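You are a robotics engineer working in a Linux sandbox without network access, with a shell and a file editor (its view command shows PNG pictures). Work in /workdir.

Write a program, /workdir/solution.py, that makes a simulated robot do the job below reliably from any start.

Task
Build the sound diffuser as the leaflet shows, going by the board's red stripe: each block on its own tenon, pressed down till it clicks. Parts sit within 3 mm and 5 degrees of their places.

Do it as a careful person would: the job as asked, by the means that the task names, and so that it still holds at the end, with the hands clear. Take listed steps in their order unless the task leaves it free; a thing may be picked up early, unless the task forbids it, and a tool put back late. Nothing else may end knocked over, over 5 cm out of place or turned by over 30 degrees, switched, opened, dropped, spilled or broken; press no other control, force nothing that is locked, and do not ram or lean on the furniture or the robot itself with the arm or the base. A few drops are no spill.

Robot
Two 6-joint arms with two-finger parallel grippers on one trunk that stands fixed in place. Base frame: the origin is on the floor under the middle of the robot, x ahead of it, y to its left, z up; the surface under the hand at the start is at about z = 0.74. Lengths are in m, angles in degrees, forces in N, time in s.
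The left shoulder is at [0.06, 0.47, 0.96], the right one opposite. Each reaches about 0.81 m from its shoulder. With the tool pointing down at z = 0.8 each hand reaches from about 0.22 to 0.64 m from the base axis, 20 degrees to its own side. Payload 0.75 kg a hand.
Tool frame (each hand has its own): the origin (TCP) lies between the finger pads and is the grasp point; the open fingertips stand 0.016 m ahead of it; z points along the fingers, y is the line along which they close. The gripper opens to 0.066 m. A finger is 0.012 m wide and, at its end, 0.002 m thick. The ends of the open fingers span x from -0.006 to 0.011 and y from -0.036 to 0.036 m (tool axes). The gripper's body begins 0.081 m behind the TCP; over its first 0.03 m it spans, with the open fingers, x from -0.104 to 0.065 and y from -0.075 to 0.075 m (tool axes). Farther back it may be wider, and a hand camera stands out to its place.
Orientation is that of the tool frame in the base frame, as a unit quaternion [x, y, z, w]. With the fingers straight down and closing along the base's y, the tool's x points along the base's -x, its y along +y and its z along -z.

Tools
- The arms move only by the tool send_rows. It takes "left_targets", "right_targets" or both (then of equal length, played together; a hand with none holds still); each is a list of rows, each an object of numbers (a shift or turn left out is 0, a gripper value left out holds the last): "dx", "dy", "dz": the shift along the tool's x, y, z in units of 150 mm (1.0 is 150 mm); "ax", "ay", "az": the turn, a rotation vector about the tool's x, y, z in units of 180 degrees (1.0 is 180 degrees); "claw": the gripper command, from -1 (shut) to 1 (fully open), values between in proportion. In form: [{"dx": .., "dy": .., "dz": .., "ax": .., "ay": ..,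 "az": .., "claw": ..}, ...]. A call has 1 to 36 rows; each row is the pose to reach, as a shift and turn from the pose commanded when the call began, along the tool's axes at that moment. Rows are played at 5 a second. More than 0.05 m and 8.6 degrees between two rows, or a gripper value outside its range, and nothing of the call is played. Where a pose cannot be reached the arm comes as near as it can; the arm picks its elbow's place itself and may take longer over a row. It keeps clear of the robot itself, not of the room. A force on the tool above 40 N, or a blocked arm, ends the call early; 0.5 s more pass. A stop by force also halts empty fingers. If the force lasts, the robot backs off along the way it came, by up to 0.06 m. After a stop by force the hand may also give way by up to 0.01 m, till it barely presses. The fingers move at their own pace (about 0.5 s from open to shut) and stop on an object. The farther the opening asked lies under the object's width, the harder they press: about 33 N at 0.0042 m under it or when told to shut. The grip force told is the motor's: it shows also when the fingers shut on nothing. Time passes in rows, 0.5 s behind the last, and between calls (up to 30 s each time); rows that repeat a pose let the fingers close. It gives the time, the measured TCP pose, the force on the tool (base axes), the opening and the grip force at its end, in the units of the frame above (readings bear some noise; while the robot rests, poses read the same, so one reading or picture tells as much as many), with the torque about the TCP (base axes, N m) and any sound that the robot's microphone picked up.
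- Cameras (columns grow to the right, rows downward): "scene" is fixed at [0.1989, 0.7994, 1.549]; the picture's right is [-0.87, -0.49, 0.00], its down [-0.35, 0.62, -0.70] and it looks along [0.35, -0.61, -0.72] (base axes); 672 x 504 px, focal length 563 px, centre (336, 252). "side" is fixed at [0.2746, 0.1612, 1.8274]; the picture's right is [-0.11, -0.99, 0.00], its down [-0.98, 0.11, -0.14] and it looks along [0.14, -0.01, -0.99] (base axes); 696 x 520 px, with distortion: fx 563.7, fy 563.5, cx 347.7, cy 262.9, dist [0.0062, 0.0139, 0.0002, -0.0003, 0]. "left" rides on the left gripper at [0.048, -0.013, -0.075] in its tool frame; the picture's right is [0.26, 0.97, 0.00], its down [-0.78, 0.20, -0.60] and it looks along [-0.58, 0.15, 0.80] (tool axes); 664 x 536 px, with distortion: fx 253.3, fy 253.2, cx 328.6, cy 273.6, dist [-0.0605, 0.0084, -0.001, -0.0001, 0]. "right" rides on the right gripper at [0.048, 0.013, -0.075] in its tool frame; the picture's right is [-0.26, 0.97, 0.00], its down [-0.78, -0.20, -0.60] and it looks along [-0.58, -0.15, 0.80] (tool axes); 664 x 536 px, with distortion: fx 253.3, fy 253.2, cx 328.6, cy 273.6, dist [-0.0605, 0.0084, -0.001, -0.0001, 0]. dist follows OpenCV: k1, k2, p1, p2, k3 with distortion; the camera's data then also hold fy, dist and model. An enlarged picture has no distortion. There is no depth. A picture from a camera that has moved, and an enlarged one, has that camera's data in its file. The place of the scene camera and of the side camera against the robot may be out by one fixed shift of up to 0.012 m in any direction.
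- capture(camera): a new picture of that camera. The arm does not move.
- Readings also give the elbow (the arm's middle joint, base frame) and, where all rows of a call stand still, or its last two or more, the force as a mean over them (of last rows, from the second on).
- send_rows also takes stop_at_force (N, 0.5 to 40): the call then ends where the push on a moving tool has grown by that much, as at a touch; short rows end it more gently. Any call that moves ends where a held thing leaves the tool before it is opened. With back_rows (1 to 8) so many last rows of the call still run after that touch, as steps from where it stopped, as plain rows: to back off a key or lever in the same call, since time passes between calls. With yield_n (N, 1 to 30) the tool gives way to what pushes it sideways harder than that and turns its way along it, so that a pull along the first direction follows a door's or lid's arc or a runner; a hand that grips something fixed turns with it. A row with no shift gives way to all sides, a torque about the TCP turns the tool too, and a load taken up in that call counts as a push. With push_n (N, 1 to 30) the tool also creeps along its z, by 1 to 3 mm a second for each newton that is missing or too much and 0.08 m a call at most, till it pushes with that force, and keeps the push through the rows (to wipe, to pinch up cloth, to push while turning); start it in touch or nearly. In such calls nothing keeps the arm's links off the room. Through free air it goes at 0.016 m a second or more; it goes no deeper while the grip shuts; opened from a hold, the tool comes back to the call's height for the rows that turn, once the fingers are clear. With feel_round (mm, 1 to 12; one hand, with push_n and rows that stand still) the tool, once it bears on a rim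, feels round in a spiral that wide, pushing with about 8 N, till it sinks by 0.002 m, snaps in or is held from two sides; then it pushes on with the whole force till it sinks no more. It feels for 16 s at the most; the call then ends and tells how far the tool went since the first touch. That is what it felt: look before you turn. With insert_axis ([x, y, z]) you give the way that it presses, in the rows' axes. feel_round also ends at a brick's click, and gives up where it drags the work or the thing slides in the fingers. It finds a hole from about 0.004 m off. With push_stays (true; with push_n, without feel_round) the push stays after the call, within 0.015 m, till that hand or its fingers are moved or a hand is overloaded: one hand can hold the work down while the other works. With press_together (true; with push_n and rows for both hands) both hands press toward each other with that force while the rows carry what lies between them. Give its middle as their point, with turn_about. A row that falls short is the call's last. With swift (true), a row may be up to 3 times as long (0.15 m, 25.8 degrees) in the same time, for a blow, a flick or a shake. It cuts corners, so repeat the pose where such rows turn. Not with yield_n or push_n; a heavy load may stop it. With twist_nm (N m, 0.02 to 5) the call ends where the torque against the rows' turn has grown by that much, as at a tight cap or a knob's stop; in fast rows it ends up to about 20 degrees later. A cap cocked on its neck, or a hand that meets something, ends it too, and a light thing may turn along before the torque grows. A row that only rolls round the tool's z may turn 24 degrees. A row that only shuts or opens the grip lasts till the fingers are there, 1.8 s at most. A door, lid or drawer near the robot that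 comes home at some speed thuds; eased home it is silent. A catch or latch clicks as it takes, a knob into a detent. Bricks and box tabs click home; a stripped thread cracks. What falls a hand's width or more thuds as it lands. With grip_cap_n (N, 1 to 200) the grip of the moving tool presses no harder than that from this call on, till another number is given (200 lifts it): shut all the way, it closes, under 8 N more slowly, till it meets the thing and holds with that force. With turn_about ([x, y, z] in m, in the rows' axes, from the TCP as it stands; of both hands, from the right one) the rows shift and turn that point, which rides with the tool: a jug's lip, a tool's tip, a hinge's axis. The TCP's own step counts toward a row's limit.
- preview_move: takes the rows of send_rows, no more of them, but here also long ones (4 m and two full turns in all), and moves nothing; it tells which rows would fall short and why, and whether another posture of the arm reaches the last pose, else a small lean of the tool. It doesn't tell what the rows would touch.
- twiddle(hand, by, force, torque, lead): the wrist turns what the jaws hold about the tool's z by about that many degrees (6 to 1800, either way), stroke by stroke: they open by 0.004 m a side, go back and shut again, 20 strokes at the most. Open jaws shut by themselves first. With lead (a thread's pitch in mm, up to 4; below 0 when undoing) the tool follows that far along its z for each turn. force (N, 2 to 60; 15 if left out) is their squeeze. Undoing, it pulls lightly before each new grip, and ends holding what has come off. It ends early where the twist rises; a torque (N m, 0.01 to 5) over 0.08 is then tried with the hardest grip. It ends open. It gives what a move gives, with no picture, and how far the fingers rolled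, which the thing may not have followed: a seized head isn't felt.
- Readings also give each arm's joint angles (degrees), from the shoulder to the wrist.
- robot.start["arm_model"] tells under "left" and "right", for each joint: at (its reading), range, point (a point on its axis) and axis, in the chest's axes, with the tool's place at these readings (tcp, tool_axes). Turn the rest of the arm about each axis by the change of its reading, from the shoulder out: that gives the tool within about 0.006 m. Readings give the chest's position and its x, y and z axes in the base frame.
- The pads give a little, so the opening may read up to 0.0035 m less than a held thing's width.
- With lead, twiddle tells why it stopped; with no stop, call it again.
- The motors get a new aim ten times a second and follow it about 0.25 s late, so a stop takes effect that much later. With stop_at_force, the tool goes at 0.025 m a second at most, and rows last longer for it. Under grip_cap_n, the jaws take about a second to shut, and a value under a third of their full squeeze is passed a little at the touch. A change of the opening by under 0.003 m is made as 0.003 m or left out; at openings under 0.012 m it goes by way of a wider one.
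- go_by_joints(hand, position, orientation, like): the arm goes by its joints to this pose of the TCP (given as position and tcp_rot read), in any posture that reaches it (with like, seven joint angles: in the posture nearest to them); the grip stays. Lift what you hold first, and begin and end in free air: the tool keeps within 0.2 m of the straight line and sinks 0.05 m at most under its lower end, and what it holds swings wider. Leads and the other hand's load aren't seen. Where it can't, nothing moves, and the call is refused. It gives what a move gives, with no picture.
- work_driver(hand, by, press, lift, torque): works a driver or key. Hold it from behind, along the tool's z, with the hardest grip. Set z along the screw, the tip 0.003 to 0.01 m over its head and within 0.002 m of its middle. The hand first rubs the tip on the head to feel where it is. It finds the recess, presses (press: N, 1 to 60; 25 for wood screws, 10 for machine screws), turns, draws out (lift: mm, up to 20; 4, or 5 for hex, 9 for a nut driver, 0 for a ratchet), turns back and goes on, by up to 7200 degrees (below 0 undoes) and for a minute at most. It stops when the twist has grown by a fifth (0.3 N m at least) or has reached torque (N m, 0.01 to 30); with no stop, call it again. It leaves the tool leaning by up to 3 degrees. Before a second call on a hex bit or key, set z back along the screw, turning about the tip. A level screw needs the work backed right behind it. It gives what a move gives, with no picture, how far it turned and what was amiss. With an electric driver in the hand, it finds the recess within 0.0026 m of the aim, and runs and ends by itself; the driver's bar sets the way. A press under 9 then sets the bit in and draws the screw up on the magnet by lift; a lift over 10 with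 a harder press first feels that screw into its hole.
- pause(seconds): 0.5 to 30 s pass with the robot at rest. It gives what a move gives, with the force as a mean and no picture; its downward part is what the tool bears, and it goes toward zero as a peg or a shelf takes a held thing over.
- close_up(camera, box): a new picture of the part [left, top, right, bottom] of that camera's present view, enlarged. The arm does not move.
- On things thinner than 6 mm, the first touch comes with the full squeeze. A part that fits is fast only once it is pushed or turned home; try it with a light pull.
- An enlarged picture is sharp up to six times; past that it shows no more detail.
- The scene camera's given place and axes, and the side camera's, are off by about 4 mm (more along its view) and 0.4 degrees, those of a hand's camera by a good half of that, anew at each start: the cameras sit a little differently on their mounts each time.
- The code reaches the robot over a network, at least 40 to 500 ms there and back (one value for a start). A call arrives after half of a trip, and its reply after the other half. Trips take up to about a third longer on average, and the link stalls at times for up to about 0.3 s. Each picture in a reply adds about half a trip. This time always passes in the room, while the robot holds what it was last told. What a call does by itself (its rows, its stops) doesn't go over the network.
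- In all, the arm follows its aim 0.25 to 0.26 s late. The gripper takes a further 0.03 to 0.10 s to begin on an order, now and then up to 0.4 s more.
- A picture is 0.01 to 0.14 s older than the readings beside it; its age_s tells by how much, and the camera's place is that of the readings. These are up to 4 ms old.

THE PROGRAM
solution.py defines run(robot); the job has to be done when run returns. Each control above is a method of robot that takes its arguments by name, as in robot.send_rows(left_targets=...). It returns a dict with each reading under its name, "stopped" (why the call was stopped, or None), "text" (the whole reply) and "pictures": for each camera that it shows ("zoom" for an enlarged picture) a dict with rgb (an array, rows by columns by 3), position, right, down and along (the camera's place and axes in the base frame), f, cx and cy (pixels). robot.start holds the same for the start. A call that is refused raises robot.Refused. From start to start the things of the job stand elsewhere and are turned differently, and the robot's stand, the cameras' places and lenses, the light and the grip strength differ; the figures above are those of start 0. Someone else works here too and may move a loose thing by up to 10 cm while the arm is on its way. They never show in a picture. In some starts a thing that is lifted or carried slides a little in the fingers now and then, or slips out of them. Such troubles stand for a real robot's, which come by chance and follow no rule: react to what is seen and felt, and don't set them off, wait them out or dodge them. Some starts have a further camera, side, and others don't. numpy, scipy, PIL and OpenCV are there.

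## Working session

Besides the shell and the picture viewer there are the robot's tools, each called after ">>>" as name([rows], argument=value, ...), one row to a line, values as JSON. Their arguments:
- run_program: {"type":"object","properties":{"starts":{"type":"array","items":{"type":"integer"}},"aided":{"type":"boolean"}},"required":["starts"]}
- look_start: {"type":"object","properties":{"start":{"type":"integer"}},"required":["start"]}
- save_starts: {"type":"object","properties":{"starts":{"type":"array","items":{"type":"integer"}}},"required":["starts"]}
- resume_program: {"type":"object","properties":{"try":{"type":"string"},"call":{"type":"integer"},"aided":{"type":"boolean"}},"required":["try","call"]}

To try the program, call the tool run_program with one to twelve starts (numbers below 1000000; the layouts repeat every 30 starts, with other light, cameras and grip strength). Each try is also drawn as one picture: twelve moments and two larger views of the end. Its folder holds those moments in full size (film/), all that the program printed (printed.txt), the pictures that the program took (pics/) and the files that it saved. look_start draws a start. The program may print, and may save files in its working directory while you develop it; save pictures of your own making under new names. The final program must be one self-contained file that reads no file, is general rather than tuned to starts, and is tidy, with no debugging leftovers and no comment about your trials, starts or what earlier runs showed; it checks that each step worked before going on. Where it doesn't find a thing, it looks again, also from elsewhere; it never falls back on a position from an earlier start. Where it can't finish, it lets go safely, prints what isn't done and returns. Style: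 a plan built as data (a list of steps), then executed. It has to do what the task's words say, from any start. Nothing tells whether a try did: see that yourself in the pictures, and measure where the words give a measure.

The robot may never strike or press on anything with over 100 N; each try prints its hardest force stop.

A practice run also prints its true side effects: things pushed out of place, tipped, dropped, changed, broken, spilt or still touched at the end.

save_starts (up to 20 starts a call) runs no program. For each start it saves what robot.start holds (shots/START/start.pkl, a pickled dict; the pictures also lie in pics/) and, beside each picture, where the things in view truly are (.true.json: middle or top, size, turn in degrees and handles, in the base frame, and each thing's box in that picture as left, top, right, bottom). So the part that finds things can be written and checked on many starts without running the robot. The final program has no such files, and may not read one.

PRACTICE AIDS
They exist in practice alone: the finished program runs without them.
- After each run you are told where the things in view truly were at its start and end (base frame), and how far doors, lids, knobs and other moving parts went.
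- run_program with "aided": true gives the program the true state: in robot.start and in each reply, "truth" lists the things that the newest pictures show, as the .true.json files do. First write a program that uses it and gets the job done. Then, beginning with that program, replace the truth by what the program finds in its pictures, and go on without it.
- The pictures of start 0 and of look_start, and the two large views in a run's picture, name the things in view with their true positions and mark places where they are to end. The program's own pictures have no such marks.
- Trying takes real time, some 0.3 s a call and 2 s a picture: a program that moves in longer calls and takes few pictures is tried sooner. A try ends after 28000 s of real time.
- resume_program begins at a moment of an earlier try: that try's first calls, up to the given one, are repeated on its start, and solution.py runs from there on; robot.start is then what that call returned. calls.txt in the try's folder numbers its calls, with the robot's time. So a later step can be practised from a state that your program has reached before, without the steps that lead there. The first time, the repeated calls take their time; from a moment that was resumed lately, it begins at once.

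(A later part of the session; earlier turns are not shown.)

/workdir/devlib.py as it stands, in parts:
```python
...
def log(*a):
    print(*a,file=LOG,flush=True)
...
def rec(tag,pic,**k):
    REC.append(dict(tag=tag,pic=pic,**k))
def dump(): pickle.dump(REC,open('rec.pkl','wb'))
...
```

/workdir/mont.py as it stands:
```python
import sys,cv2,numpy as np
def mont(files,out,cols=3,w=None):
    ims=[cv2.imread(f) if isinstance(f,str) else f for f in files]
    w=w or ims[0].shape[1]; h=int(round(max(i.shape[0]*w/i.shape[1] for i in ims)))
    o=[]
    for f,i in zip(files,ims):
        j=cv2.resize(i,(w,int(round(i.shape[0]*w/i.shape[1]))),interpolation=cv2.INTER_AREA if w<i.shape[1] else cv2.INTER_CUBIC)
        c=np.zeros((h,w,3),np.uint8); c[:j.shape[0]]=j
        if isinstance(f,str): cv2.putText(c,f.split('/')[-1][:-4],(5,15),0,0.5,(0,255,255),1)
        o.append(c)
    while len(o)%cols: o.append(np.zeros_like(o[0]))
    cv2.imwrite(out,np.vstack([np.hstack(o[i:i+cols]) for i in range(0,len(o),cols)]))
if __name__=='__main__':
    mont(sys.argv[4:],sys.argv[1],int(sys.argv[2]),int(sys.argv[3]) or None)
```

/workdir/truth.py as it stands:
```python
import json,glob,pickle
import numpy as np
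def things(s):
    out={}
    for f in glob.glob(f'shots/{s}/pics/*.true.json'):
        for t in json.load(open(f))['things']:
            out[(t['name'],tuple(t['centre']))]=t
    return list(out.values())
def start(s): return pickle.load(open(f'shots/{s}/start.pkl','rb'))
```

View /workdir/view/a.png

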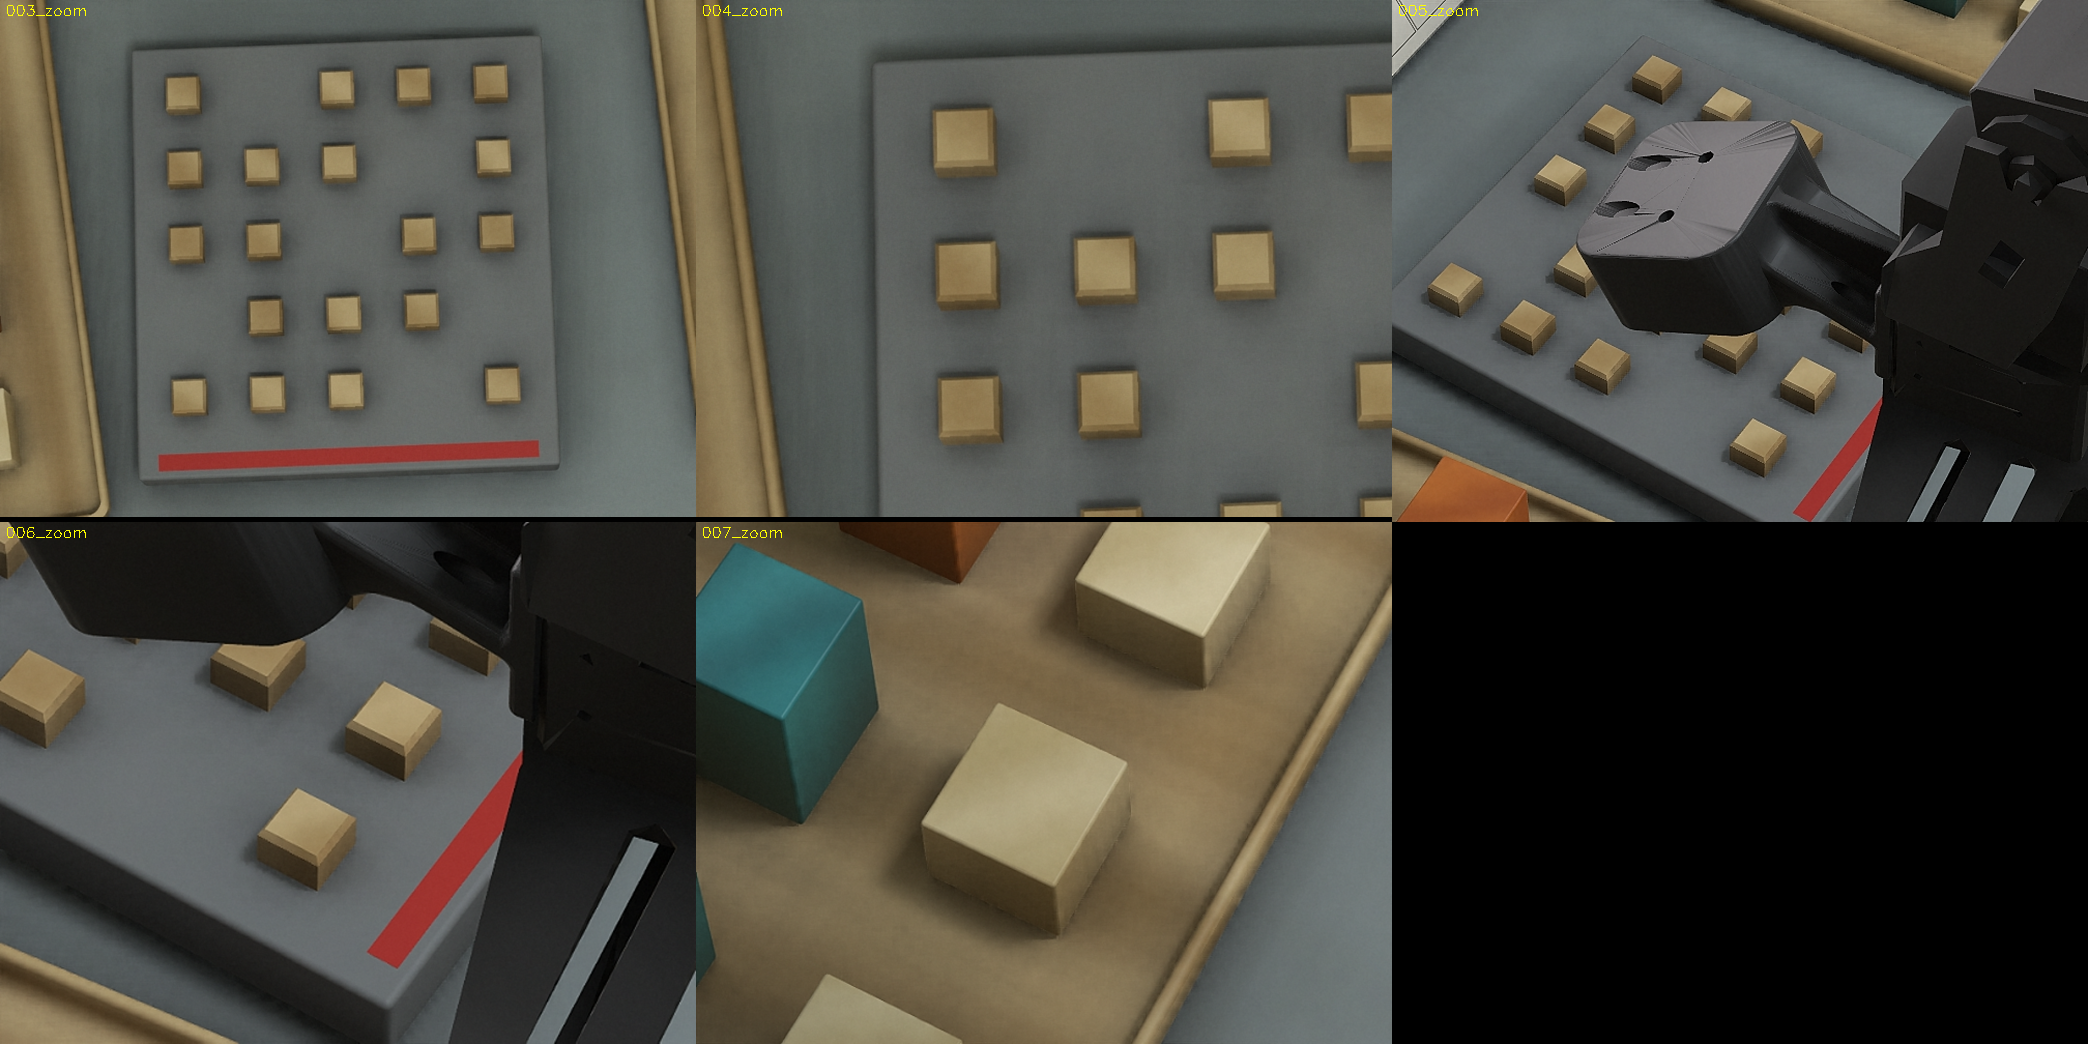

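View /workdir/view/b.png

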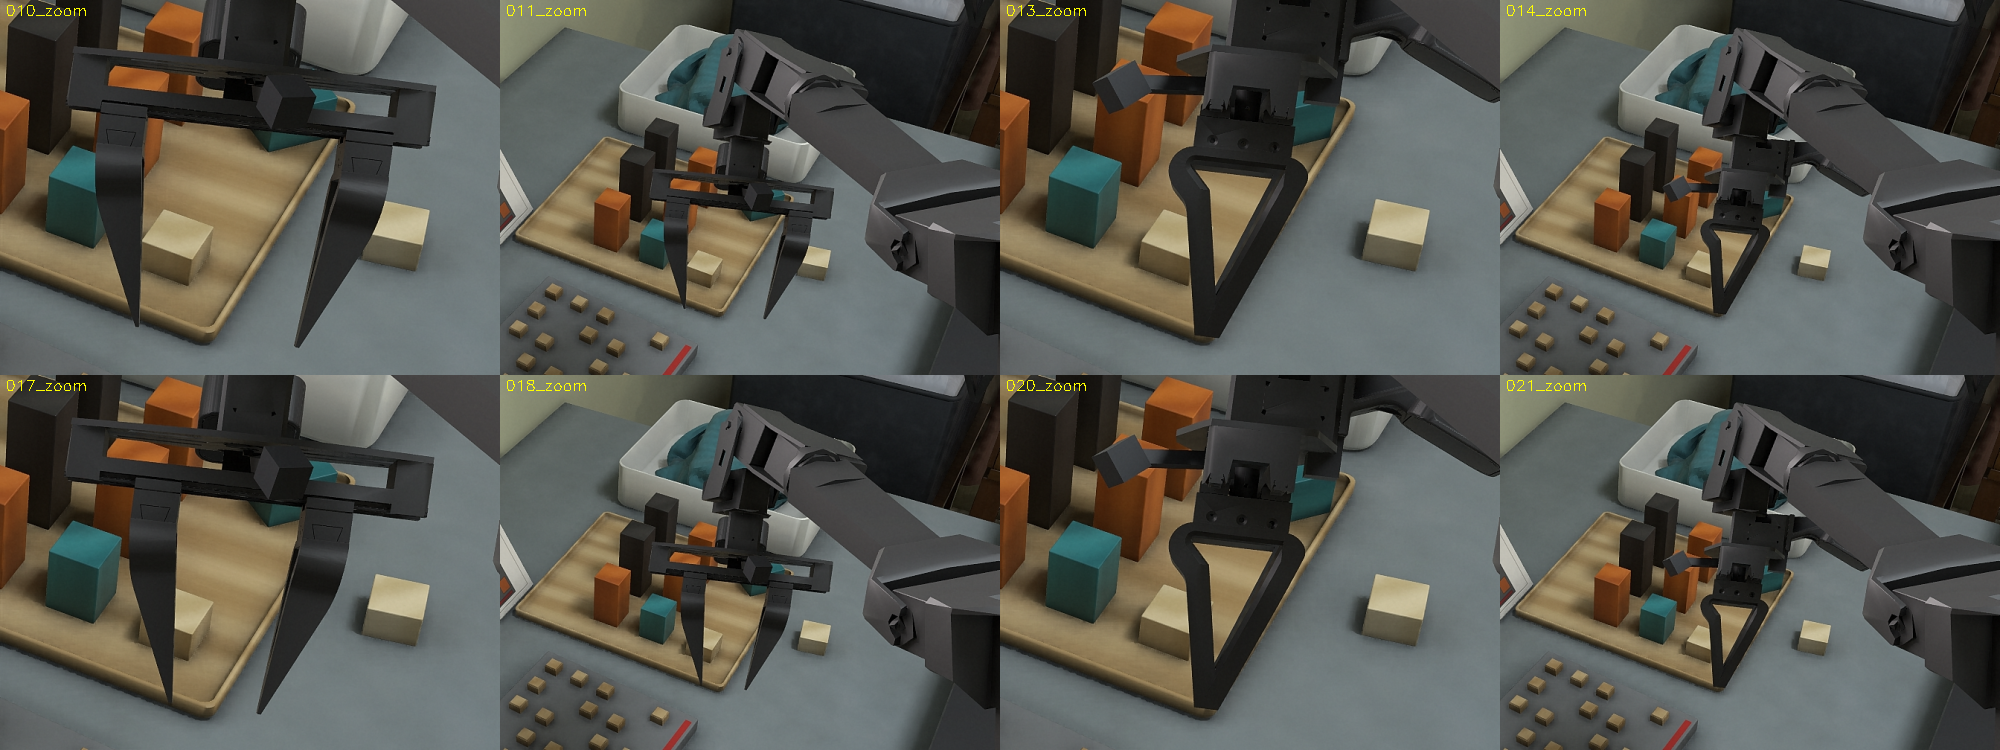

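```bash
cd /workdir; cat > kin.py <<'E'
import numpy as np
from scipy.spatial.transform import Rotation as Rot
def rv(v): return Rot.from_rotvec(v).as_matrix()
def lg(R): return Rot.from_matrix(R).as_rotvec()
def T(R=np.eye(3),p=(0,0,0)):
    M=np.eye(4); M[:3,:3]=R; M[:3,3]=p; return M
def inv(M): return T(M[:3,:3].T,-M[:3,:3].T@M[:3,3])
J=[0,1,3,4,5,6]
class Kin:
    def __init__(s,start,side):
        m=start['arm_model'][side]; c=np.array(start['chest position'])
        s.at=np.radians(m['at'])[J]; s.pt=np.array(m['point'])[J]+c; s.ax=np.array(m['axis'])[J]; s.ax/=np.linalg.norm(s.ax,axis=1)[:,None]
        s.tool=T(Rot.from_matrix(np.array(m['tool_axes']).T).as_matrix(),np.array(m['tcp'])+c)
    def fk(s,q,full=False):
        M=np.eye(4); A=[];P=[]
        for a,p,d in zip(s.ax,s.pt,q-s.at):
            A.append(M[:3,:3]@a); P.append(M[:3,:3]@p+M[:3,3]); R=rv(a*d); M=M@T(R,p-R@p)
        M=M@s.tool; A=np.array(A);P=np.array(P)
        Jc=np.vstack([np.cross(A,M[:3,3]-P).T,A.T])
        return (M,Jc,A,P) if full else (M,Jc)
    def ik(s,G,q):
        q=q.copy()
        for i in range(20):
            M,Jc=s.fk(q); e=np.r_[G[:3,3]-M[:3,3],lg(G[:3,:3]@M[:3,:3].T)]
            q+=np.linalg.solve(Jc,e)
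            if np.abs(e).max()<1e-7: break
        return q
E
cat > a1.py <<'E'
from kin import *; from truth import *; import cv2
np.set_printoptions(precision=2,suppress=True,linewidth=170)
REC=pickle.load(open('runs/005_start0/rec.pkl','rb')); K=Kin(start(0),'left')
def back(c,u,z):
    u=np.atleast_2d(u); d=c['along']+np.outer((u[:,0]-c['cx'])/c['f'],c['right'])+np.outer((u[:,1]-c['cy'])/c['f'],c['down'])
    return c['position']+d*((z-c['position'][2])/d[:,2])[:,None]
c=REC[0]['pic']; im=c['rgb'].astype(float)
m=((im[...,0]-im[...,2])/(im.sum(2)+10)>0.09)&(im[...,1]>0.6*im[...,0])
n,lab,st,ce=cv2.connectedComponentsWithStats(m.astype(np.uint8))
P=back(c,[ce[i] for i in range(1,n) if 700<st[i,4]<1600],0.769)
a=np.radians(-94); R=np.array([[np.cos(a),-np.sin(a)],[np.sin(a),np.cos(a)]])
Q=(P[:,:2]-P[:,:2].mean(0))@R; g=np.round(Q/0.037)
A=np.zeros((len(g)*2,4)); A[::2]=np.c_[g[:,0],-g[:,1],np.ones(len(g)),0*g[:,0]]; A[1::2]=np.c_[g[:,1],g[:,0],0*g[:,0],np.ones(len(g))]
x=np.linalg.lstsq(A,P[:,:2].ravel(),rcond=None)[0]; print('pitch',np.hypot(*x[:2])*1000,np.degrees(np.arctan2(x[1],x[0])),x[2:]*1000)
a=np.arctan2(x[1],x[0]); R=np.array([[np.cos(a),-np.sin(a)],[np.sin(a),np.cos(a)]])
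f=lambda u,z:(back(c,u,z)[:,:2]-x[2:])@R*1000
print('board',f([[132.5,50],[541,36],[559,464],[139,479]],0.76)); print('stripe',f([[158.5,455.5],[538,440.5],[539,457],[159.5,471.5]],0.76))
qp=None
for r in REC:
    if r['tag']!='hand': continue
    q=np.radians(r['q'])[J]; M,Jc=K.fk(q); qr=K.ik(r['read'],q); qc=K.ik(r['cmd'],q)
    tau=Jc[:3].T@r['f']
    if qp is not None: print(np.degrees(qc-qp).round(0),np.degrees(qr-qc),np.degrees(q-qr),tau[:3])
    qp=qc
E
python3 a1.py
```

```text
pitch 37.171670778686135 -93.95301988661794 [543.35 198.7 ]
board [[ -99.8   100.83]
 [ 100.5   100.28]
 [ 100.13 -111.98]
 [-100.3  -111.53]]
stripe [[ -90.8  -100.55]
 [  90.59 -100.25]
 [  90.73 -108.24]
 [ -90.46 -108.29]]
[-12.   7. -21.   0.  14.  20.] [ 0.21 -0.18 -0.53  0.15  0.53 -0.03] [-0.03  0.12 -0.18  0.01  0.11 -0.04] [0.66 3.3  6.62]
[ 14. -11.  23. -21. -33. -26.] [-0.21  1.87 -0.33  0.51  0.09 -0.06] [-0.02 -0.    0.05 -0.1  -0.04  0.11] [ 0.8  -0.27 -5.4 ]
[  -7.    5.   -8.   21.   24. -107.] [ 0.04 -0.17 -0.14  0.31  0.03  0.13] [ 0.    0.12 -0.15  0.03  0.09 -0.  ] [0.42 2.52 6.19]
[ -1. -17.  26.  -0.  -9.  -2.] [ 0.03  1.74 -0.46  0.12  0.05 -0.06] [-0.05  0.04 -0.15  0.02  0.15  0.07] [ 0.23 -0.5  -5.2 ]
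[-7.  1. -5.  0.  4. 99.] [-0.07  0.93 -0.04  0.5   0.16 -0.65] [-0.04  0.02 -0.02 -0.03 -0.08 -0.08] [0.26 2.74 3.73]
[  3.  13. -15.   0.   2.  15.] [-0.12 -0.8   0.92  0.35 -0.25 -0.28] [ 0.08  0.02 -0.07  0.01 -0.04 -0.01] [0.15 2.43 5.88]
[  2.   5.  -8.  -0.   3. -97.] [-0.24 -0.16 -0.37  0.38  0.35  0.17] [ 0.05  0.08 -0.04 -0.05  0.01  0.06] [0.05 2.58 6.22]
[  4. -10.  19. -13. -33.  74.] [-0.21  1.98 -0.43  0.78  0.27 -0.33] [ 0.01  0.04 -0.08  0.16  0.16 -0.16] [ 0.21 -0.12 -5.19]
[  0. -11.  12.  16.   6. -38.] [-0.16  1.27  0.15 -0.02 -0.16  0.06] [-0.03 -0.01 -0.07  0.03  0.05 -0.06] [-0.41  0.93 -3.23]
[ -8.  -9.  16.  10.  -4. -31.] [ 0.01  1.55 -0.58  0.25  0.38 -0.11] [ 0.02  0.07 -0.02  0.03 -0.07  0.05] [ 0.26  0.26 -4.35]
[  8.   6.   2.   5. -16.   4.] [-0.12 -0.34 -0.75  0.32  0.69 -0.48] [-0.03 -0.02  0.11  0.02 -0.17  0.03] [-0.55 -2.83 -2.32]
[ 10.   7. -15. -33.  10.  70.] [-0.31 -0.57  0.35  0.6  -0.22 -0.67] [ 0.06  0.06 -0.04 -0.13 -0.02  0.08] [-0.73  0.7   4.59]
[-10.  15. -32.  16.  36. -65.] [-0.02 -0.54  0.45  0.04 -0.12  0.08] [-0.01 -0.03 -0.05  0.04 -0.02 -0.06] [0.62 1.89 5.39]
[ -1. -15.  31.  20. -36. -13.] [-0.15  1.88 -0.84 -0.08  0.93 -0.3 ] [ 0.04  0.01 -0.06  0.05  0.04  0.04] [-0.76  0.3  -4.85]
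[ -7.   4. -10. -21.  28. 137.] [ 0.12 -0.54  0.34  0.08 -0.16 -0.47] [-0.07  0.03 -0.1   0.07  0.13 -0.11] [-0.02  1.76  5.6 ]
[ -4.   2.  -1.   1. -20. -94.] [ 0.04 -0.46  0.15  0.35  0.65 -0.04] [ 0.01  0.04 -0.07  0.04  0.05 -0.01] [0.55 0.43 4.6 ]
[  9.   4. -13.  -1.  27.  69.] [-0.22 -0.59  0.16  0.22  0.01 -0.4 ] [-0.04 -0.03 -0.11  0.04  0.05  0.09] [-0.45  2.08  5.81]
[ -7. -10.  29.   1. -40. -70.] [ 0.18  1.65 -0.24  0.2   0.25  0.16] [ 0.    0.07 -0.11 -0.02  0.06 -0.06] [ 0.38  0.31 -4.36]
[ -2.  19. -35.  -1.  38.  56.] [ 0.21 -0.49  0.29  0.37 -0.08 -0.35] [ 0.04  0.07 -0.09 -0.01  0.07  0.04] [0.19 2.4  6.19]
[-0.  1. -4.  0.  3. 24.] [ 0.12 -0.29  0.04  0.4   0.14 -0.49] [-0.01  0.01 -0.06  0.05  0.05 -0.01] [-0.07  2.49  5.97]
[ 2. -2. -0.  0.  2. 22.] [-0.23  1.79 -0.26  0.36  0.23 -0.56] [-0.02  0.01  0.04  0.09  0.   -0.01] [0.17 2.96 1.53]
[   3.   -6.   14.   15.  -28. -137.] [ 0.04  0.16  0.57  0.03 -0.14  0.2 ] [-0.03 -0.   -0.03  0.01  0.07 -0.04] [1.54 2.16 4.16]
[  8. -28.  45. -29. -24.  63.] [-0.21  1.02 -0.04  0.85 -0.15 -0.84] [ 0.05 -0.01 -0.09  0.05  0.17 -0.01] [ 0.1   0.76 -3.99]
[-10.  24. -36.  14.  38. -95.] [-0.   -0.62  0.31  0.57 -0.08 -0.1 ] [-0.01 -0.   -0.   -0.13  0.09  0.01] [0.1  1.27 5.06]
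[ 12.  -4.   2.   0.   2. 158.] [-0.09  1.67 -0.15  0.04  0.17 -0.35] [ 0.02  0.02 -0.05  0.01  0.04  0.01] [-0.22  0.4  -3.12]
[ -3.  14. -23.  -0.   9.  19.] [ 0.06 -0.18 -0.37  0.19  0.37 -0.28] [ 0.04  0.03 -0.07 -0.03  0.03 -0.05] [0.05 1.74 5.3 ]
[ 5. -6. 11.  0. -5. -9.] [-0.09  2.23 -1.17  0.1   0.58  0.18] [-0.08  0.04 -0.05  0.05 -0.02  0.05] [-0.85  0.74 -2.93]
[ -7.  -2.   5. -12. -16. -56.] [-0.06  2.09 -0.9   0.54  0.8  -0.1 ] [ 0.01  0.02 -0.03 -0.01 -0.05  0.01] [ 0.88 -0.66 -5.63]
[ -8. -15.  26.  13. -23. -45.] [ 0.08  1.6  -0.3   0.11  0.01  0.07] [ 0.02 -0.05 -0.04  0.14  0.06 -0.1 ] [ 0.34  0.65 -4.23]
```

```bash
cd /workdir
cat > vis0.py <<'E'
import numpy as np, cv2
from kin import *
class Solid:
    def __init__(s,rings,step,creases=True):
        V=np.array([[(x0,y0,z),(x1,y0,z),(x1,y1,z),(x0,y1,z)] for x0,x1,y0,y1,z in rings],float)
        n=len(V); N=np.zeros((n+1,4,3)); N[0]=(0,0,-1); N[n]=(0,0,1); planes=[(0,0,-1,-V[0,0,2]),(0,0,1,V[-1,0,2])]
        for i in range(1,n):
            for j in range(4):
                v=np.cross(V[i-1,(j+1)%4]-V[i-1,j],V[i,j]-V[i-1,j]); N[i,j]=v/np.linalg.norm(v); planes.append((*N[i,j],N[i,j]@V[i,j]))
        E=[(V[i,j],V[i,(j+1)%4],N[i,j],N[i+1,j]) for i in range(n) for j in range(4)]+[(V[i-1,j],V[i,j],N[i,j],N[i,j-1]) for i in range(1,n) for j in range(4)]
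        S=[]
        for a,b,n1,n2 in E:
            l=np.linalg.norm(b-a); k=int(l/step)
            for i in range(k): S.append((a+(b-a)*(i+1)/(k+1),(b-a)/l,n1,n2))
        s.p,s.t,s.n1,s.n2=np.array(S).transpose(1,0,2); s.planes=np.array(planes); s.V=V.reshape(-1,3); s.creases=creases
    def hides(s,eye,P,margin=0.0003):
        num=s.planes[:,3]-margin-s.planes[:,:3]@eye; den=(P-eye)@s.planes[:,:3].T
        with np.errstate(all='ignore'): t=num/den
        return np.where(den<0,t,0).max(1)<np.minimum(np.where(den>=0,t,1).min(1),1)
class View:
    def __init__(s,pic):
        rgb=pic['rgb']; s.f,s.cx,s.cy=pic['f'],pic['cx'],pic['cy']
        if 'dist' in pic:
            K=np.array([[s.f,0,s.cx-.5],[0,pic['fy'],s.cy-.5],[0,0,1]]); K2=K.copy(); K2[1,1]=s.f
            rgb=cv2.undistort(rgb,K,np.array(pic['dist']),None,K2)
        s.rgb=rgb; s.pose=T(Rot.from_matrix(np.stack([pic['right'],pic['down'],pic['along']],1)).as_matrix(),pic['position'])
        l=np.log(cv2.GaussianBlur(rgb.astype(np.float32),(0,0),0.7)+12)
        s.F=np.dstack([l.mean(2),2*(l[...,0]-l[...,2]),2.5*(l[...,1]-(l[...,0]+l[...,2])/2)])
    def px(s,C): return C[...,:2]/C[...,2:]*s.f+(s.cx-.5,s.cy-.5)
def tr(M,P): return P@M[:3,:3].T+M[:3,3]
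def samp(I,U): return cv2.remap(I,U[...,0].astype(np.float32),U[...,1].astype(np.float32),cv2.INTER_LINEAR,borderMode=cv2.BORDER_REPLICATE)
def visible(v,cam,parts,blockers=()):
    P=[];D=[]
    for sol,M in parts:
        eye=tr(inv(M),cam[:3,3]); d=eye-sol.p; d/=np.linalg.norm(d,axis=1)[:,None]; a=(d*sol.n1).sum(1); b=(d*sol.n2).sum(1)
        k=(a*b<0)|((a>0.1)&(b>0.1)&sol.creases)
        P.append(tr(M,sol.p[k])); D.append(sol.t[k]@M[:3,:3].T)
    P=np.vstack(P);D=np.vstack(D); C=tr(inv(cam),P); u=v.px(C); H,W=v.rgb.shape[:2]
    k=(C[:,2]>0.02)&(u[:,0]>4)&(u[:,0]<W-5)&(u[:,1]>4)&(u[:,1]<H-5); P=P[k];D=D[k]
    k=np.ones(len(P),bool)
    for sol,M in list(parts)+list(blockers):
        Mi=inv(M); k&=~sol.hides(tr(Mi,cam[:3,3]),tr(Mi,P))
    return P[k],D[k]
def fit(v,cam,parts,blockers=(),sig=(6,4,2.5,1.5,1,1,0.7,0.7),W=(0.3,1,1)):
    for it,s in enumerate(sig):
        if it%3==0: P,D=visible(v,cam,parts,blockers)
        Ci=inv(cam); C=tr(Ci,P); u=v.px(C); t=v.px(C+1e-4*D@Ci[:3,:3].T)-u; n=t[:,::-1]*(1,-1)/np.linalg.norm(t,axis=1)[:,None]
        r=int(2.5*s+3); ts=np.arange(-r-1,r+2)
        c=samp(v.F,u[:,None]+ts[None,:,None]*n[:,None]); e=np.linalg.norm((c[:,2:]-c[:,:-2])*W,axis=2); ts=ts[1:-1]
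        pk=(e[:,1:-1]>=e[:,2:])&(e[:,1:-1]>e[:,:-2]); sub=ts[1:-1]+0.5*(e[:,:-2]-e[:,2:])/np.minimum(e[:,:-2]-2*e[:,1:-1]+e[:,2:],-1e-9)
        L=np.where(pk,e[:,1:-1]**2/(e[:,1:-1]**2+0.2**2)*np.exp(-0.5*(np.where(pk,sub,0)/s)**2),0)
        w=L.sum(1); d=(L*np.where(pk,sub,0)).sum(1)/(w+1e-9); w=w/(w+0.2)
        g=np.c_[n,-(n*C[:,:2]).sum(1)/C[:,2]]*v.f/C[:,2:]; Jm=np.c_[g,np.cross(C,g)]
        x=np.linalg.solve(Jm.T@(Jm*w[:,None])+np.diag([1e3]*3+[1e2]*3),Jm.T@(w*d))
        cam=cam@inv(T(rv(x[3:]),x[:3]))
    return cam,np.sqrt((w*d*d).sum()/w.sum()),w.mean(),len(w)
def draw(v,cam,parts,blockers=(),k=2):
    P,D=visible(v,cam,parts,blockers); im=cv2.resize(v.rgb[...,::-1],None,fx=k,fy=k,interpolation=cv2.INTER_CUBIC)
    for u in (v.px(tr(inv(cam),P))+.5)*k-.5: cv2.circle(im,(int(u[0]*16),int(u[1]*16)),12,(0,255,0),-1,cv2.LINE_AA,4)
    return im
PAT=['O.TKC','CKO.T','TC.OK','.OKC.','KTC.O']
def board(pitch=0.037,a=0.008,h=0.013,c=0.0015,ch=0.003):
    ten=Solid([(-a,a,-a,a,0),(-a,a,-a,a,h-ch),(c-a,a-c,c-a,a-c,h)],0.002,False)
    parts=[(ten,T(p=((j-2)*pitch,(2-i)*pitch,0))) for i in range(5) for j in range(5) if PAT[i][j]!='.']
    return parts+[(Solid([(-.0905,.0905,-.1083,-.1003,0),(-.0905,.0905,-.1083,-.1003,0.0002)],0.003,False),T())]
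E
cat > a2.py <<'E'
from vis0 import *; from truth import *; from mont import mont
np.set_printoptions(precision=2,suppress=True,linewidth=170)
REC=pickle.load(open('runs/005_start0/rec.pkl','rb'))
B=T(rv([0,0,np.radians(-94)]),[0.541,0.1956,0.76]); parts=board()
def coarse(v,cam,parts,R=40):
    P,D=visible(v,cam,parts); Ci=inv(cam); C=tr(Ci,P)
    m=cv2.GaussianBlur(((v.F[...,1]>0.45)).astype(np.float32),(0,0),2)
    Q=tr(Ci,np.array([M[:3,3]+(0,0,.01) for s,M in parts[:-1]])); Q2=tr(Ci,np.array([M[:3,3]+(.0185,.0185,0) for s,M in parts[:-1]]))
    best=(-1e9,)
    for roll in np.radians(np.arange(-5,5.1,1)):
      for a in np.radians(np.arange(-7,7.1,0.5)):
        Rs=np.array([rv([a,b,roll]) for b in np.radians(np.arange(-7,7.1,0.5))])
        sc=samp(m,v.px(np.einsum('kij,nj->kni',Rs,Q))).sum(1)-samp(m,v.px(np.einsum('kij,nj->kni',Rs,Q2))).sum(1)
        if sc.max()>best[0]: best=(sc.max(),Rs[sc.argmax()])
    return cam@T(best[1].T)
ims=[];out=[]
for i,r in enumerate(REC):
    if r['tag']=='grip' or i==4: continue
    v=View(r['pic']); cam=inv(B)@v.pose
    if r['tag']=='hand': cam=coarse(v,cam,parts); cam,*q=fit(v,cam,parts)
    else: cam,*q=fit(v,cam,parts,sig=(16,16,12,8,6,4,3,2,1.5,1,1,.7,.7))
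    E=B@cam@inv(v.pose)
    if r['tag']=='hand':
        Tt=E@r['read']; print(i,np.array(q),(Tt[:3,3]-r['read'][:3,3])*1000,np.degrees(lg(E[:3,:3])),r['q'])
        out.append((r,cam,v.pose,q))
    else: print(i,np.array(q),inv(E)@B[:,3]*1000)
    if i in (1,3,14,20): ims.append(draw(v,cam,parts))
mont(ims,'view/a.png',2,1000); pickle.dump(out,open('hand5.pkl','wb'))
E
python3 a2.py
```

```text
0 [  0.31   0.8  884.  ] [ 541.64  198.28  769.74 1000.  ]
1 [  0.28   0.8  353.  ] [ 541.78  198.41  768.55 1000.  ]
2 [  0.69   0.13 846.  ] [ 541.14  196.93  760.13 1000.  ]
3 [  0.67   0.15 349.  ] [ 528.93  212.94  782.5  1000.  ]
13 [  0.53   0.71 870.  ] [-3.75  0.46  0.87] [-1.78  0.99  2.51] [39.1 39.2  0.  66.2  0.2 74.5 53.5]
14 [  0.46   0.76 802.  ] [-1.81  0.42 -0.32] [-2.02  1.37  2.16] [27.3 46.7  0.  44.2  0.2 89.  73.4]
15 [  0.53   0.74 575.  ] [-3.41  3.52 -1.44] [-2.4   0.98  2.38] [ 40.5  37.6   0.   67.7 -20.4  55.6  47.3]
16 [  0.54   0.72 762.  ] [1.6  1.1  0.41] [-1.63  0.79  2.41] [ 33.8  40.7   0.   59.2   0.3  79.9 -60.1]
17 [  0.51   0.66 874.  ] [ 0.23  0.96 -0.17] [-1.55  0.14  2.75] [ 32.4  25.8   0.   85.1   0.1  70.5 -62.5]
18 [  0.49   0.65 854.  ] [-2.9   0.92  0.13] [-1.73  0.57  2.61] [25.2 25.6  0.  80.6  0.5 74.8 35.3]
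19 [  0.47   0.71 797.  ] [-2.55  0.53  0.14] [-1.81  1.01  2.56] [27.8 36.6  0.  66.8  0.4 76.4 50.9]
20 [  0.54   0.72 815.  ] [ 0.99  2.47 -0.01] [-1.69  0.77  2.37] [ 29.3  42.2   0.   57.6   0.3  80.1 -46. ]
21 [  0.5    0.75 465.  ] [-2.23  3.75 -1.1 ] [-2.23  0.81  2.67] [ 33.   34.3   0.   76.5 -11.7  46.7  26.9]
22 [  0.47   0.76 817.  ] [-0.9   3.27  0.02] [-1.89  0.72  2.76] [ 33.1  22.4   0.   89.4   3.4  51.9 -10.5]
23 [  0.57   0.71 866.  ] [1.01 2.84 0.53] [-1.67  0.64  2.92] [ 25.8  13.4   0.  104.4  13.9  48.6 -41.2]
24 [  0.61   0.71 793.  ] [1.59 3.72 0.8 ] [-1.7   1.09  2.94] [ 33.4  17.4   0.  106.   19.3  33.2 -37.8]
25 [  0.55   0.74 868.  ] [-2.31  3.64  0.02] [-2.16  1.29  2.77] [ 43.   23.8   0.   92.1 -13.7  42.6  32.3]
26 [  0.48   0.75 781.  ] [-0.34  2.6   0.41] [-1.76  0.71  2.33] [ 32.9  38.7   0.   59.7   1.5  79.  -31.6]
27 [  0.56   0.73 474.  ] [1.93 3.52 1.36] [-1.67  1.14  2.7 ] [ 32.2  26.    0.   89.8  21.5  43.7 -45.1]
28 [  0.54   0.73 613.  ] [-2.85 -1.18 -0.02] [-2.04  0.7   2.64] [25.6 27.7  0.  80.8  0.2 71.2 91.8]
29 [  0.56   0.72 484.  ] [-1.55  3.47  0.15] [-1.93  0.56  2.74] [22.  30.1  0.  79.3  1.  52.4 -1.9]
30 [  0.46   0.72 870.  ] [-3.51  0.21  0.18] [-1.95  0.87  2.43] [30.9 33.9  0.  66.4  0.3 79.2 67.2]
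31 [  0.64   0.63 643.  ] [-0.91  3.49  1.09] [-1.63  0.86  3.16] [24.  26.   0.  94.7  1.1 39.  -2.1]
32 [  0.48   0.74 559.  ] [-2.66  0.55  0.05] [-1.78  0.82  2.46] [22.5 42.5  0.  60.5  0.4 76.8 53.1]
33 [  0.45   0.76 542.  ] [-1.78 -0.49 -0.52] [-2.03  1.13  2.41] [22.2 44.1  0.  56.   0.5 79.8 77. ]
34 [  0.49   0.73 635.  ] [-1.29 -1.54 -0.36] [-1.85  1.25  2.37] [24.2 44.2  0.  55.6  0.5 82.  98.9]
35 [  0.5    0.74 376.  ] [0.68 4.   0.55] [-1.99  0.74  2.51] [ 27.1  36.1   0.   70.7  15.1  53.9 -37.7]
36 [  0.6    0.72 876.  ] [-1.44  3.95 -0.11] [-2.03  1.08  2.95] [ 35.3   9.4   0.  114.8 -13.1  30.4  24.7]
37 [  0.59   0.65 874.  ] [1.57 1.37 0.39] [-1.54  0.3   2.7 ] [ 25.4  31.4   0.   79.6   0.4  68.7 -69.6]
38 [  0.51   0.62 874.  ] [-3.84 -1.09  0.62] [-1.83  0.83  2.75] [37.5 30.2  0.  80.7  0.1 70.8 88.6]
39 [  0.54   0.69 882.  ] [-2.95 -1.62  0.77] [-2.08  1.1   2.46] [ 34.2  42.5   0.   57.7   0.2  79.6 107.6]
40 [  0.56   0.63 870.  ] [-4.   -1.5   1.25] [-1.94  0.95  2.63] [38.6 38.6  0.  67.8  0.2 75.2 98.8]
41 [  0.51   0.73 648.  ] [-3.35  1.88 -0.96] [-2.16  0.86  2.76] [ 32.   36.5   0.   73.2 -11.2  59.5  42.4]
42 [  0.64   0.66 658.  ] [-0.65  3.89  0.48] [-1.87  0.68  3.04] [24.  21.4  0.  99.4  1.5 36.  -2.7]
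```

View /workdir/view/a.png

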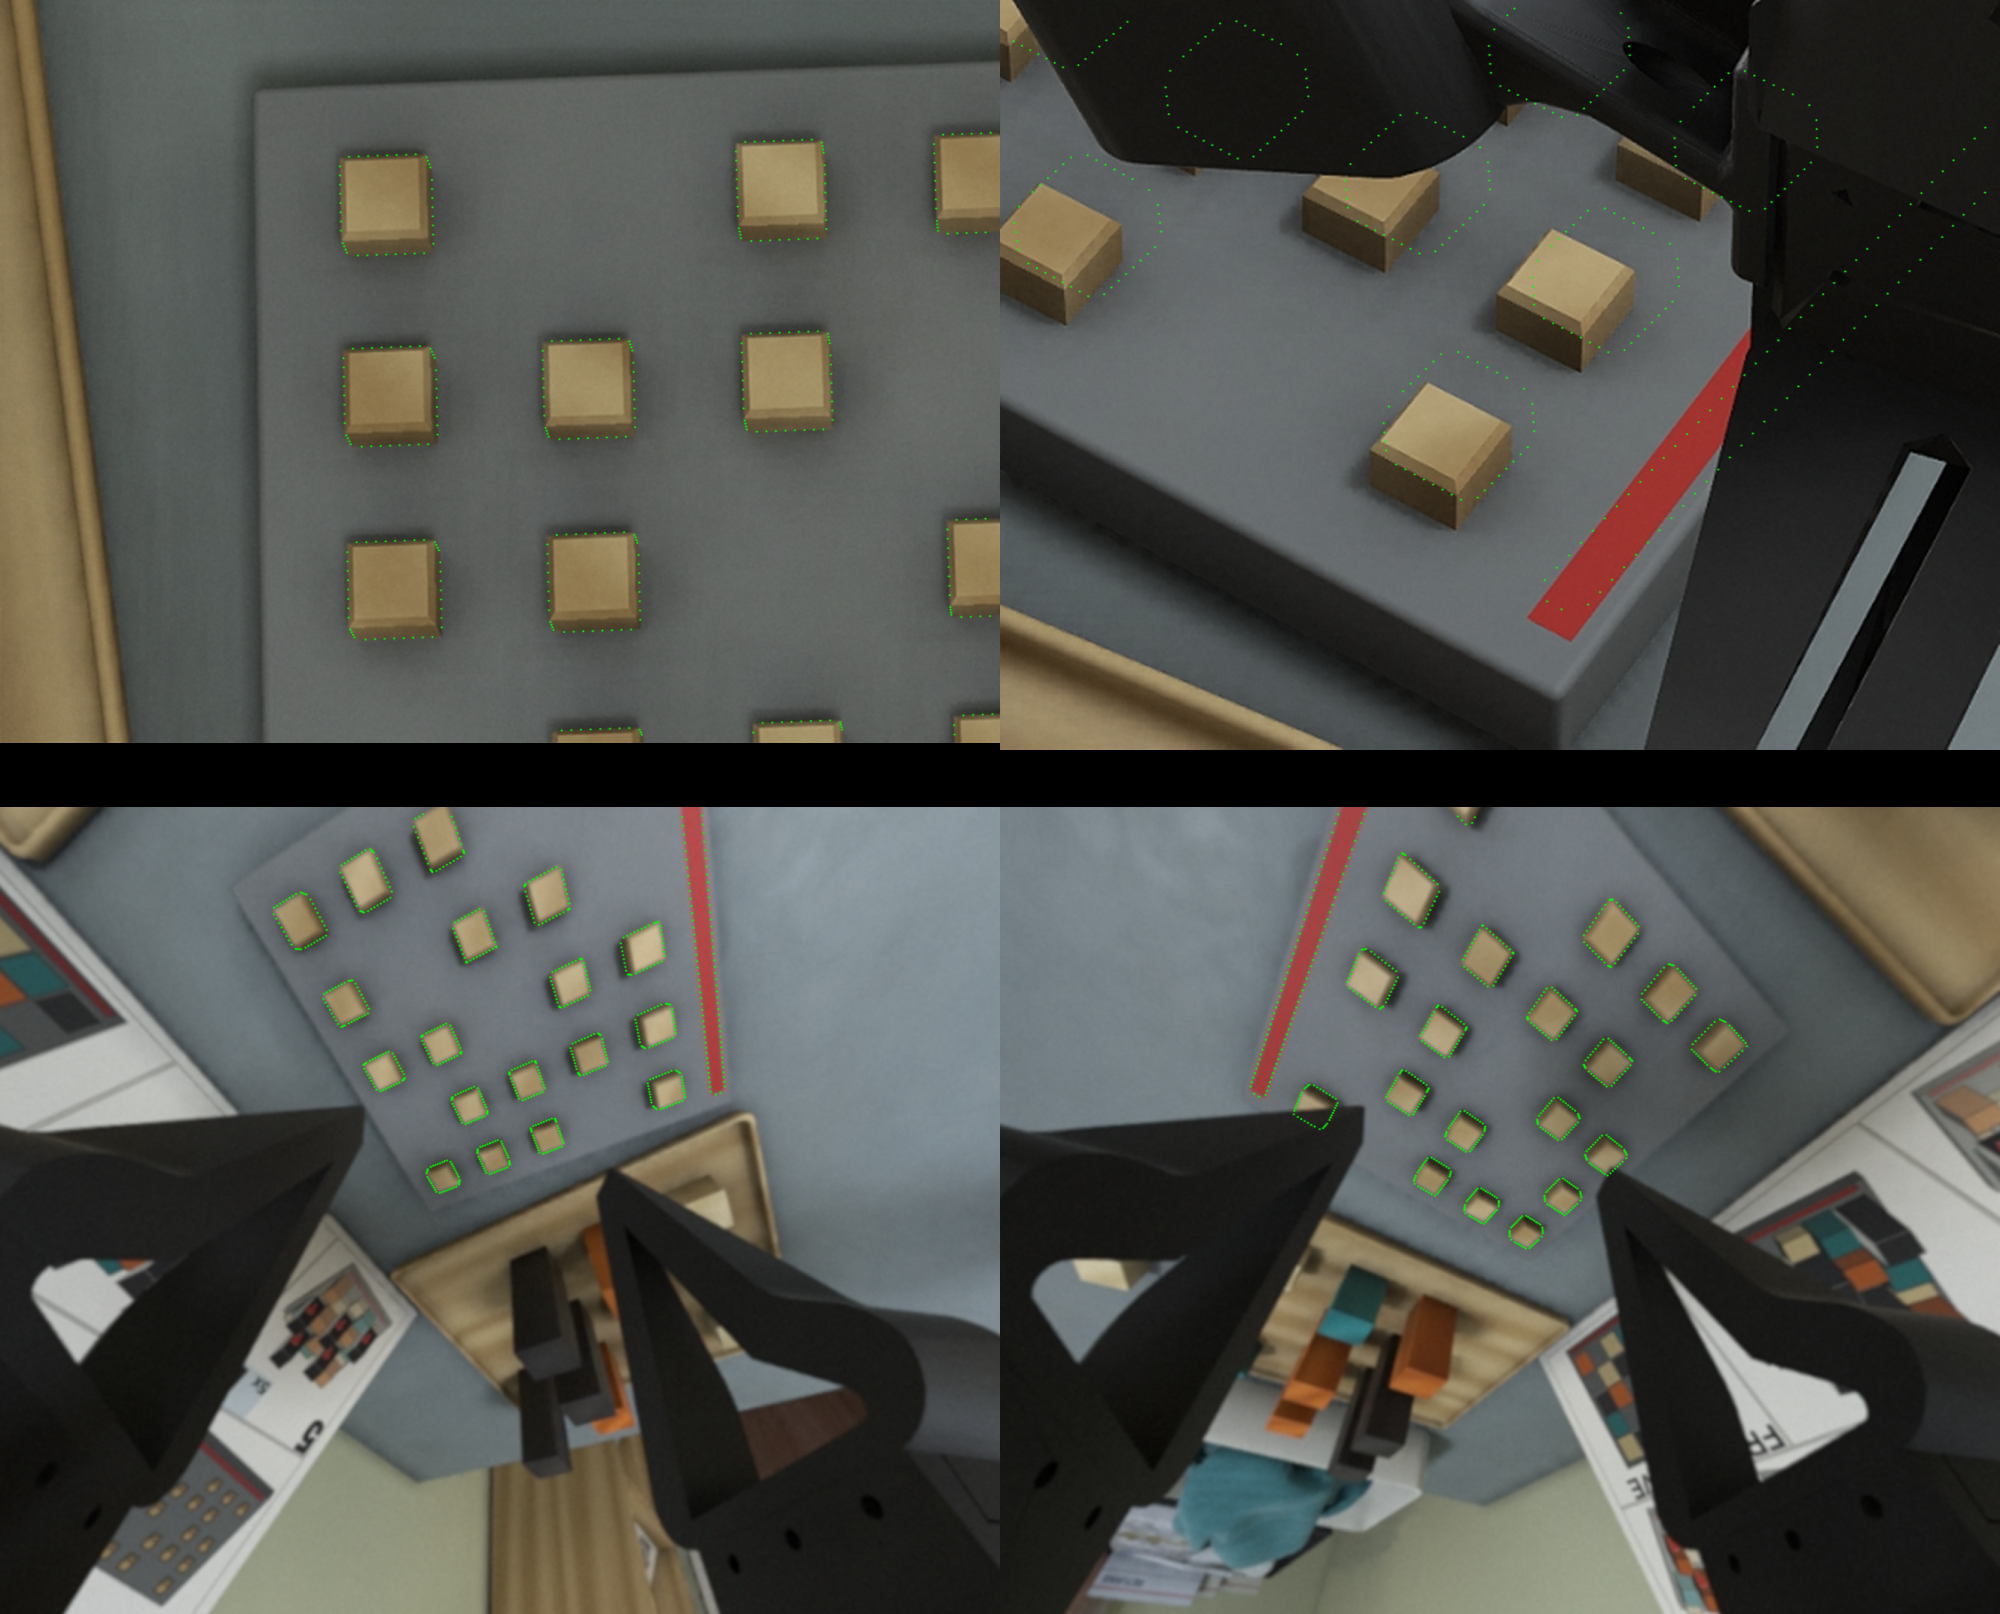

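```bash
cd /workdir; cat > a3.py <<'E'
from kin import *; from truth import *
from scipy.optimize import least_squares
np.set_printoptions(precision=2,suppress=True,linewidth=170)
D=pickle.load(open('hand5.pkl','rb')); K=Kin(start(0),'left')
B0=T(rv([0,0,np.radians(-94)]),[0.541,0.1956,0.76])
X=np.array([inv(r['read'])@p for r,c,p,q in D]); print(X.mean(0)*1000,X.std(0)*1000)
mount=T(Rot.from_matrix(X[:,:3,:3]).mean().as_matrix(),X[:,:3,3].mean(0))
Q=[K.ik(p@inv(mount),np.radians(r['q'])[J]) for r,c,p,q in D]
def res(x,mode):
    o=[]
    B=T(rv([0,0,x[15]]),x[12:15])@B0
    for (r,c,p,_),q in zip(D,Q):
        M,Jc,A,P=K.fk(q,True); dq=x[:6].copy()
        if mode>0:
            dq[1]+=x[16]*np.cross(A[1],M[:3,3]-P[1])[2]+x[19]*np.cross(A[1],P[2]-P[1])[2]; dq[2]+=x[17]*np.cross(A[2],P[4]-P[2])[2]; dq[4]+=x[18]*np.cross(A[4],M[:3,3]-P[4])[2]
        if mode>1: dq+=x[20:26]*(q-K.ik(r['cmd'],q))
        M=K.fk(q+dq)[0]; Tt=B@c@inv(mount@T(rv(x[9:12]),x[6:9]))
        o.append(np.r_[(Tt[:3,3]-M[:3,3])*1000,np.degrees(lg(Tt[:3,:3]@M[:3,:3].T))])
    return np.array(o)
for mode in (0,1,2):
    f=lambda x:np.r_[(res(x,mode)/[.3,.3,.3,.1,.1,.1]).ravel(),x/np.r_[[.05]*6,[.002]*3,[.004]*3,[.001,.001,.001,.005],[.1]*4,[1]*6]]
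    s=least_squares(f,np.zeros(26)); x=s.x; r=res(x,mode)
    print(mode,np.degrees(x[:6]),x[6:9]*1000,np.degrees(x[9:12]),x[12:15]*1000,np.degrees(x[15:20]),x[20:],'\n rms',r.std(0))
print(r)
E
python3 a3.py
```

```text
[[ 255.42 -775.78 -576.99   47.66]
 [ 966.83  205.17  152.13  -12.58]
 [   0.36 -596.71  802.46  -74.81]
 [   0.      0.      0.   1000.  ]] [[0.91 0.72 0.96 0.22]
 [0.24 0.83 0.83 0.17]
 [0.77 0.93 0.69 0.16]
 [0.   0.   0.   0.  ]]
0 [-0.33  0.11 -0.16  1.99 -0.37  1.48] [ 1.54 -0.06 -1.68] [0.15 0.23 0.14] [-0.01 -2.23  0.86] [-0.19  0.    0.    0.    0.  ] [0. 0. 0. 0. 0. 0.] 
 rms [0.49 0.33 0.51 0.11 0.22 0.08]
1 [-0.43 -0.15 -0.52  1.98 -0.33  1.48] [ 1.58  0.07 -1.87] [0.17 0.22 0.13] [-0.1  -1.76  2.35] [-0.09  0.38 -2.11 -0.37 -0.84] [0. 0. 0. 0. 0. 0.] 
 rms [0.48 0.33 0.47 0.12 0.22 0.08]
2 [-0.49 -0.31 -0.46  2.   -0.36  1.48] [ 1.6  -0.01 -1.77] [0.17 0.22 0.13] [-0.14 -1.57  2.59] [-0.05  0.36 -2.36 -0.45 -0.95] [-0.14 -0.    0.02 -0.07  0.1  -0.02] 
 rms [0.46 0.34 0.46 0.11 0.22 0.07]
[[-0.51 -0.17  0.76 -0.19 -0.22 -0.02]
 [ 1.03  0.53 -0.52 -0.09  0.42  0.06]
 [-0.37  0.2   0.54 -0.19 -0.22  0.03]
 [ 0.7  -0.44  0.32 -0.02  0.22  0.02]
 [-0.49 -0.15 -0.37  0.01 -0.26  0.01]
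 [-0.06  0.44 -0.09 -0.02 -0.12  0.03]
 [ 0.34  0.23  0.05 -0.02  0.16  0.07]
 [ 0.78  0.67 -0.07 -0.1   0.23  0.02]
 [-0.06  0.02 -0.33 -0.08 -0.19  0.08]
 [-0.13  0.22 -0.48 -0.06 -0.24 -0.01]
 [ 0.1  -0.13 -0.68  0.01 -0.05 -0.08]
 [-0.16 -0.57 -0.44 -0.01  0.04 -0.17]
 [-0.21 -0.08  0.86 -0.17  0.04  0.03]
 [-0.14  0.49  0.27 -0.16 -0.04 -0.01]
 [ 0.17 -0.35 -0.22  0.01 -0.04 -0.19]
 [-0.14  0.27 -0.27 -0.02 -0.02 -0.05]
 [-0.1  -0.02 -0.    0.1  -0.14  0.05]
 [-0.13  0.63  0.01 -0.1  -0.12  0.07]
 [-0.39 -0.63  0.6   0.32  0.26  0.11]
 [-0.17  0.1  -0.12  0.08  0.12 -0.05]
 [ 0.72  0.12 -0.73 -0.03  0.42 -0.  ]
 [ 1.1   0.28 -0.63  0.18  0.54  0.  ]
 [-0.4   0.1  -0.72 -0.11 -0.26 -0.13]
 [ 0.08 -0.12  0.22  0.03  0.18 -0.04]
 [ 0.33 -0.07  0.21  0.08  0.1  -0.06]
 [-0.49 -0.13  0.31 -0.07 -0.24  0.  ]
 [-0.25 -0.27  0.52 -0.1   0.02  0.05]
 [-0.77 -0.32  0.85 -0.14 -0.23  0.05]
 [-0.26 -0.37 -0.06 -0.16 -0.02  0.11]
 [-0.12 -0.34 -0.02  0.15  0.07  0.02]]
```

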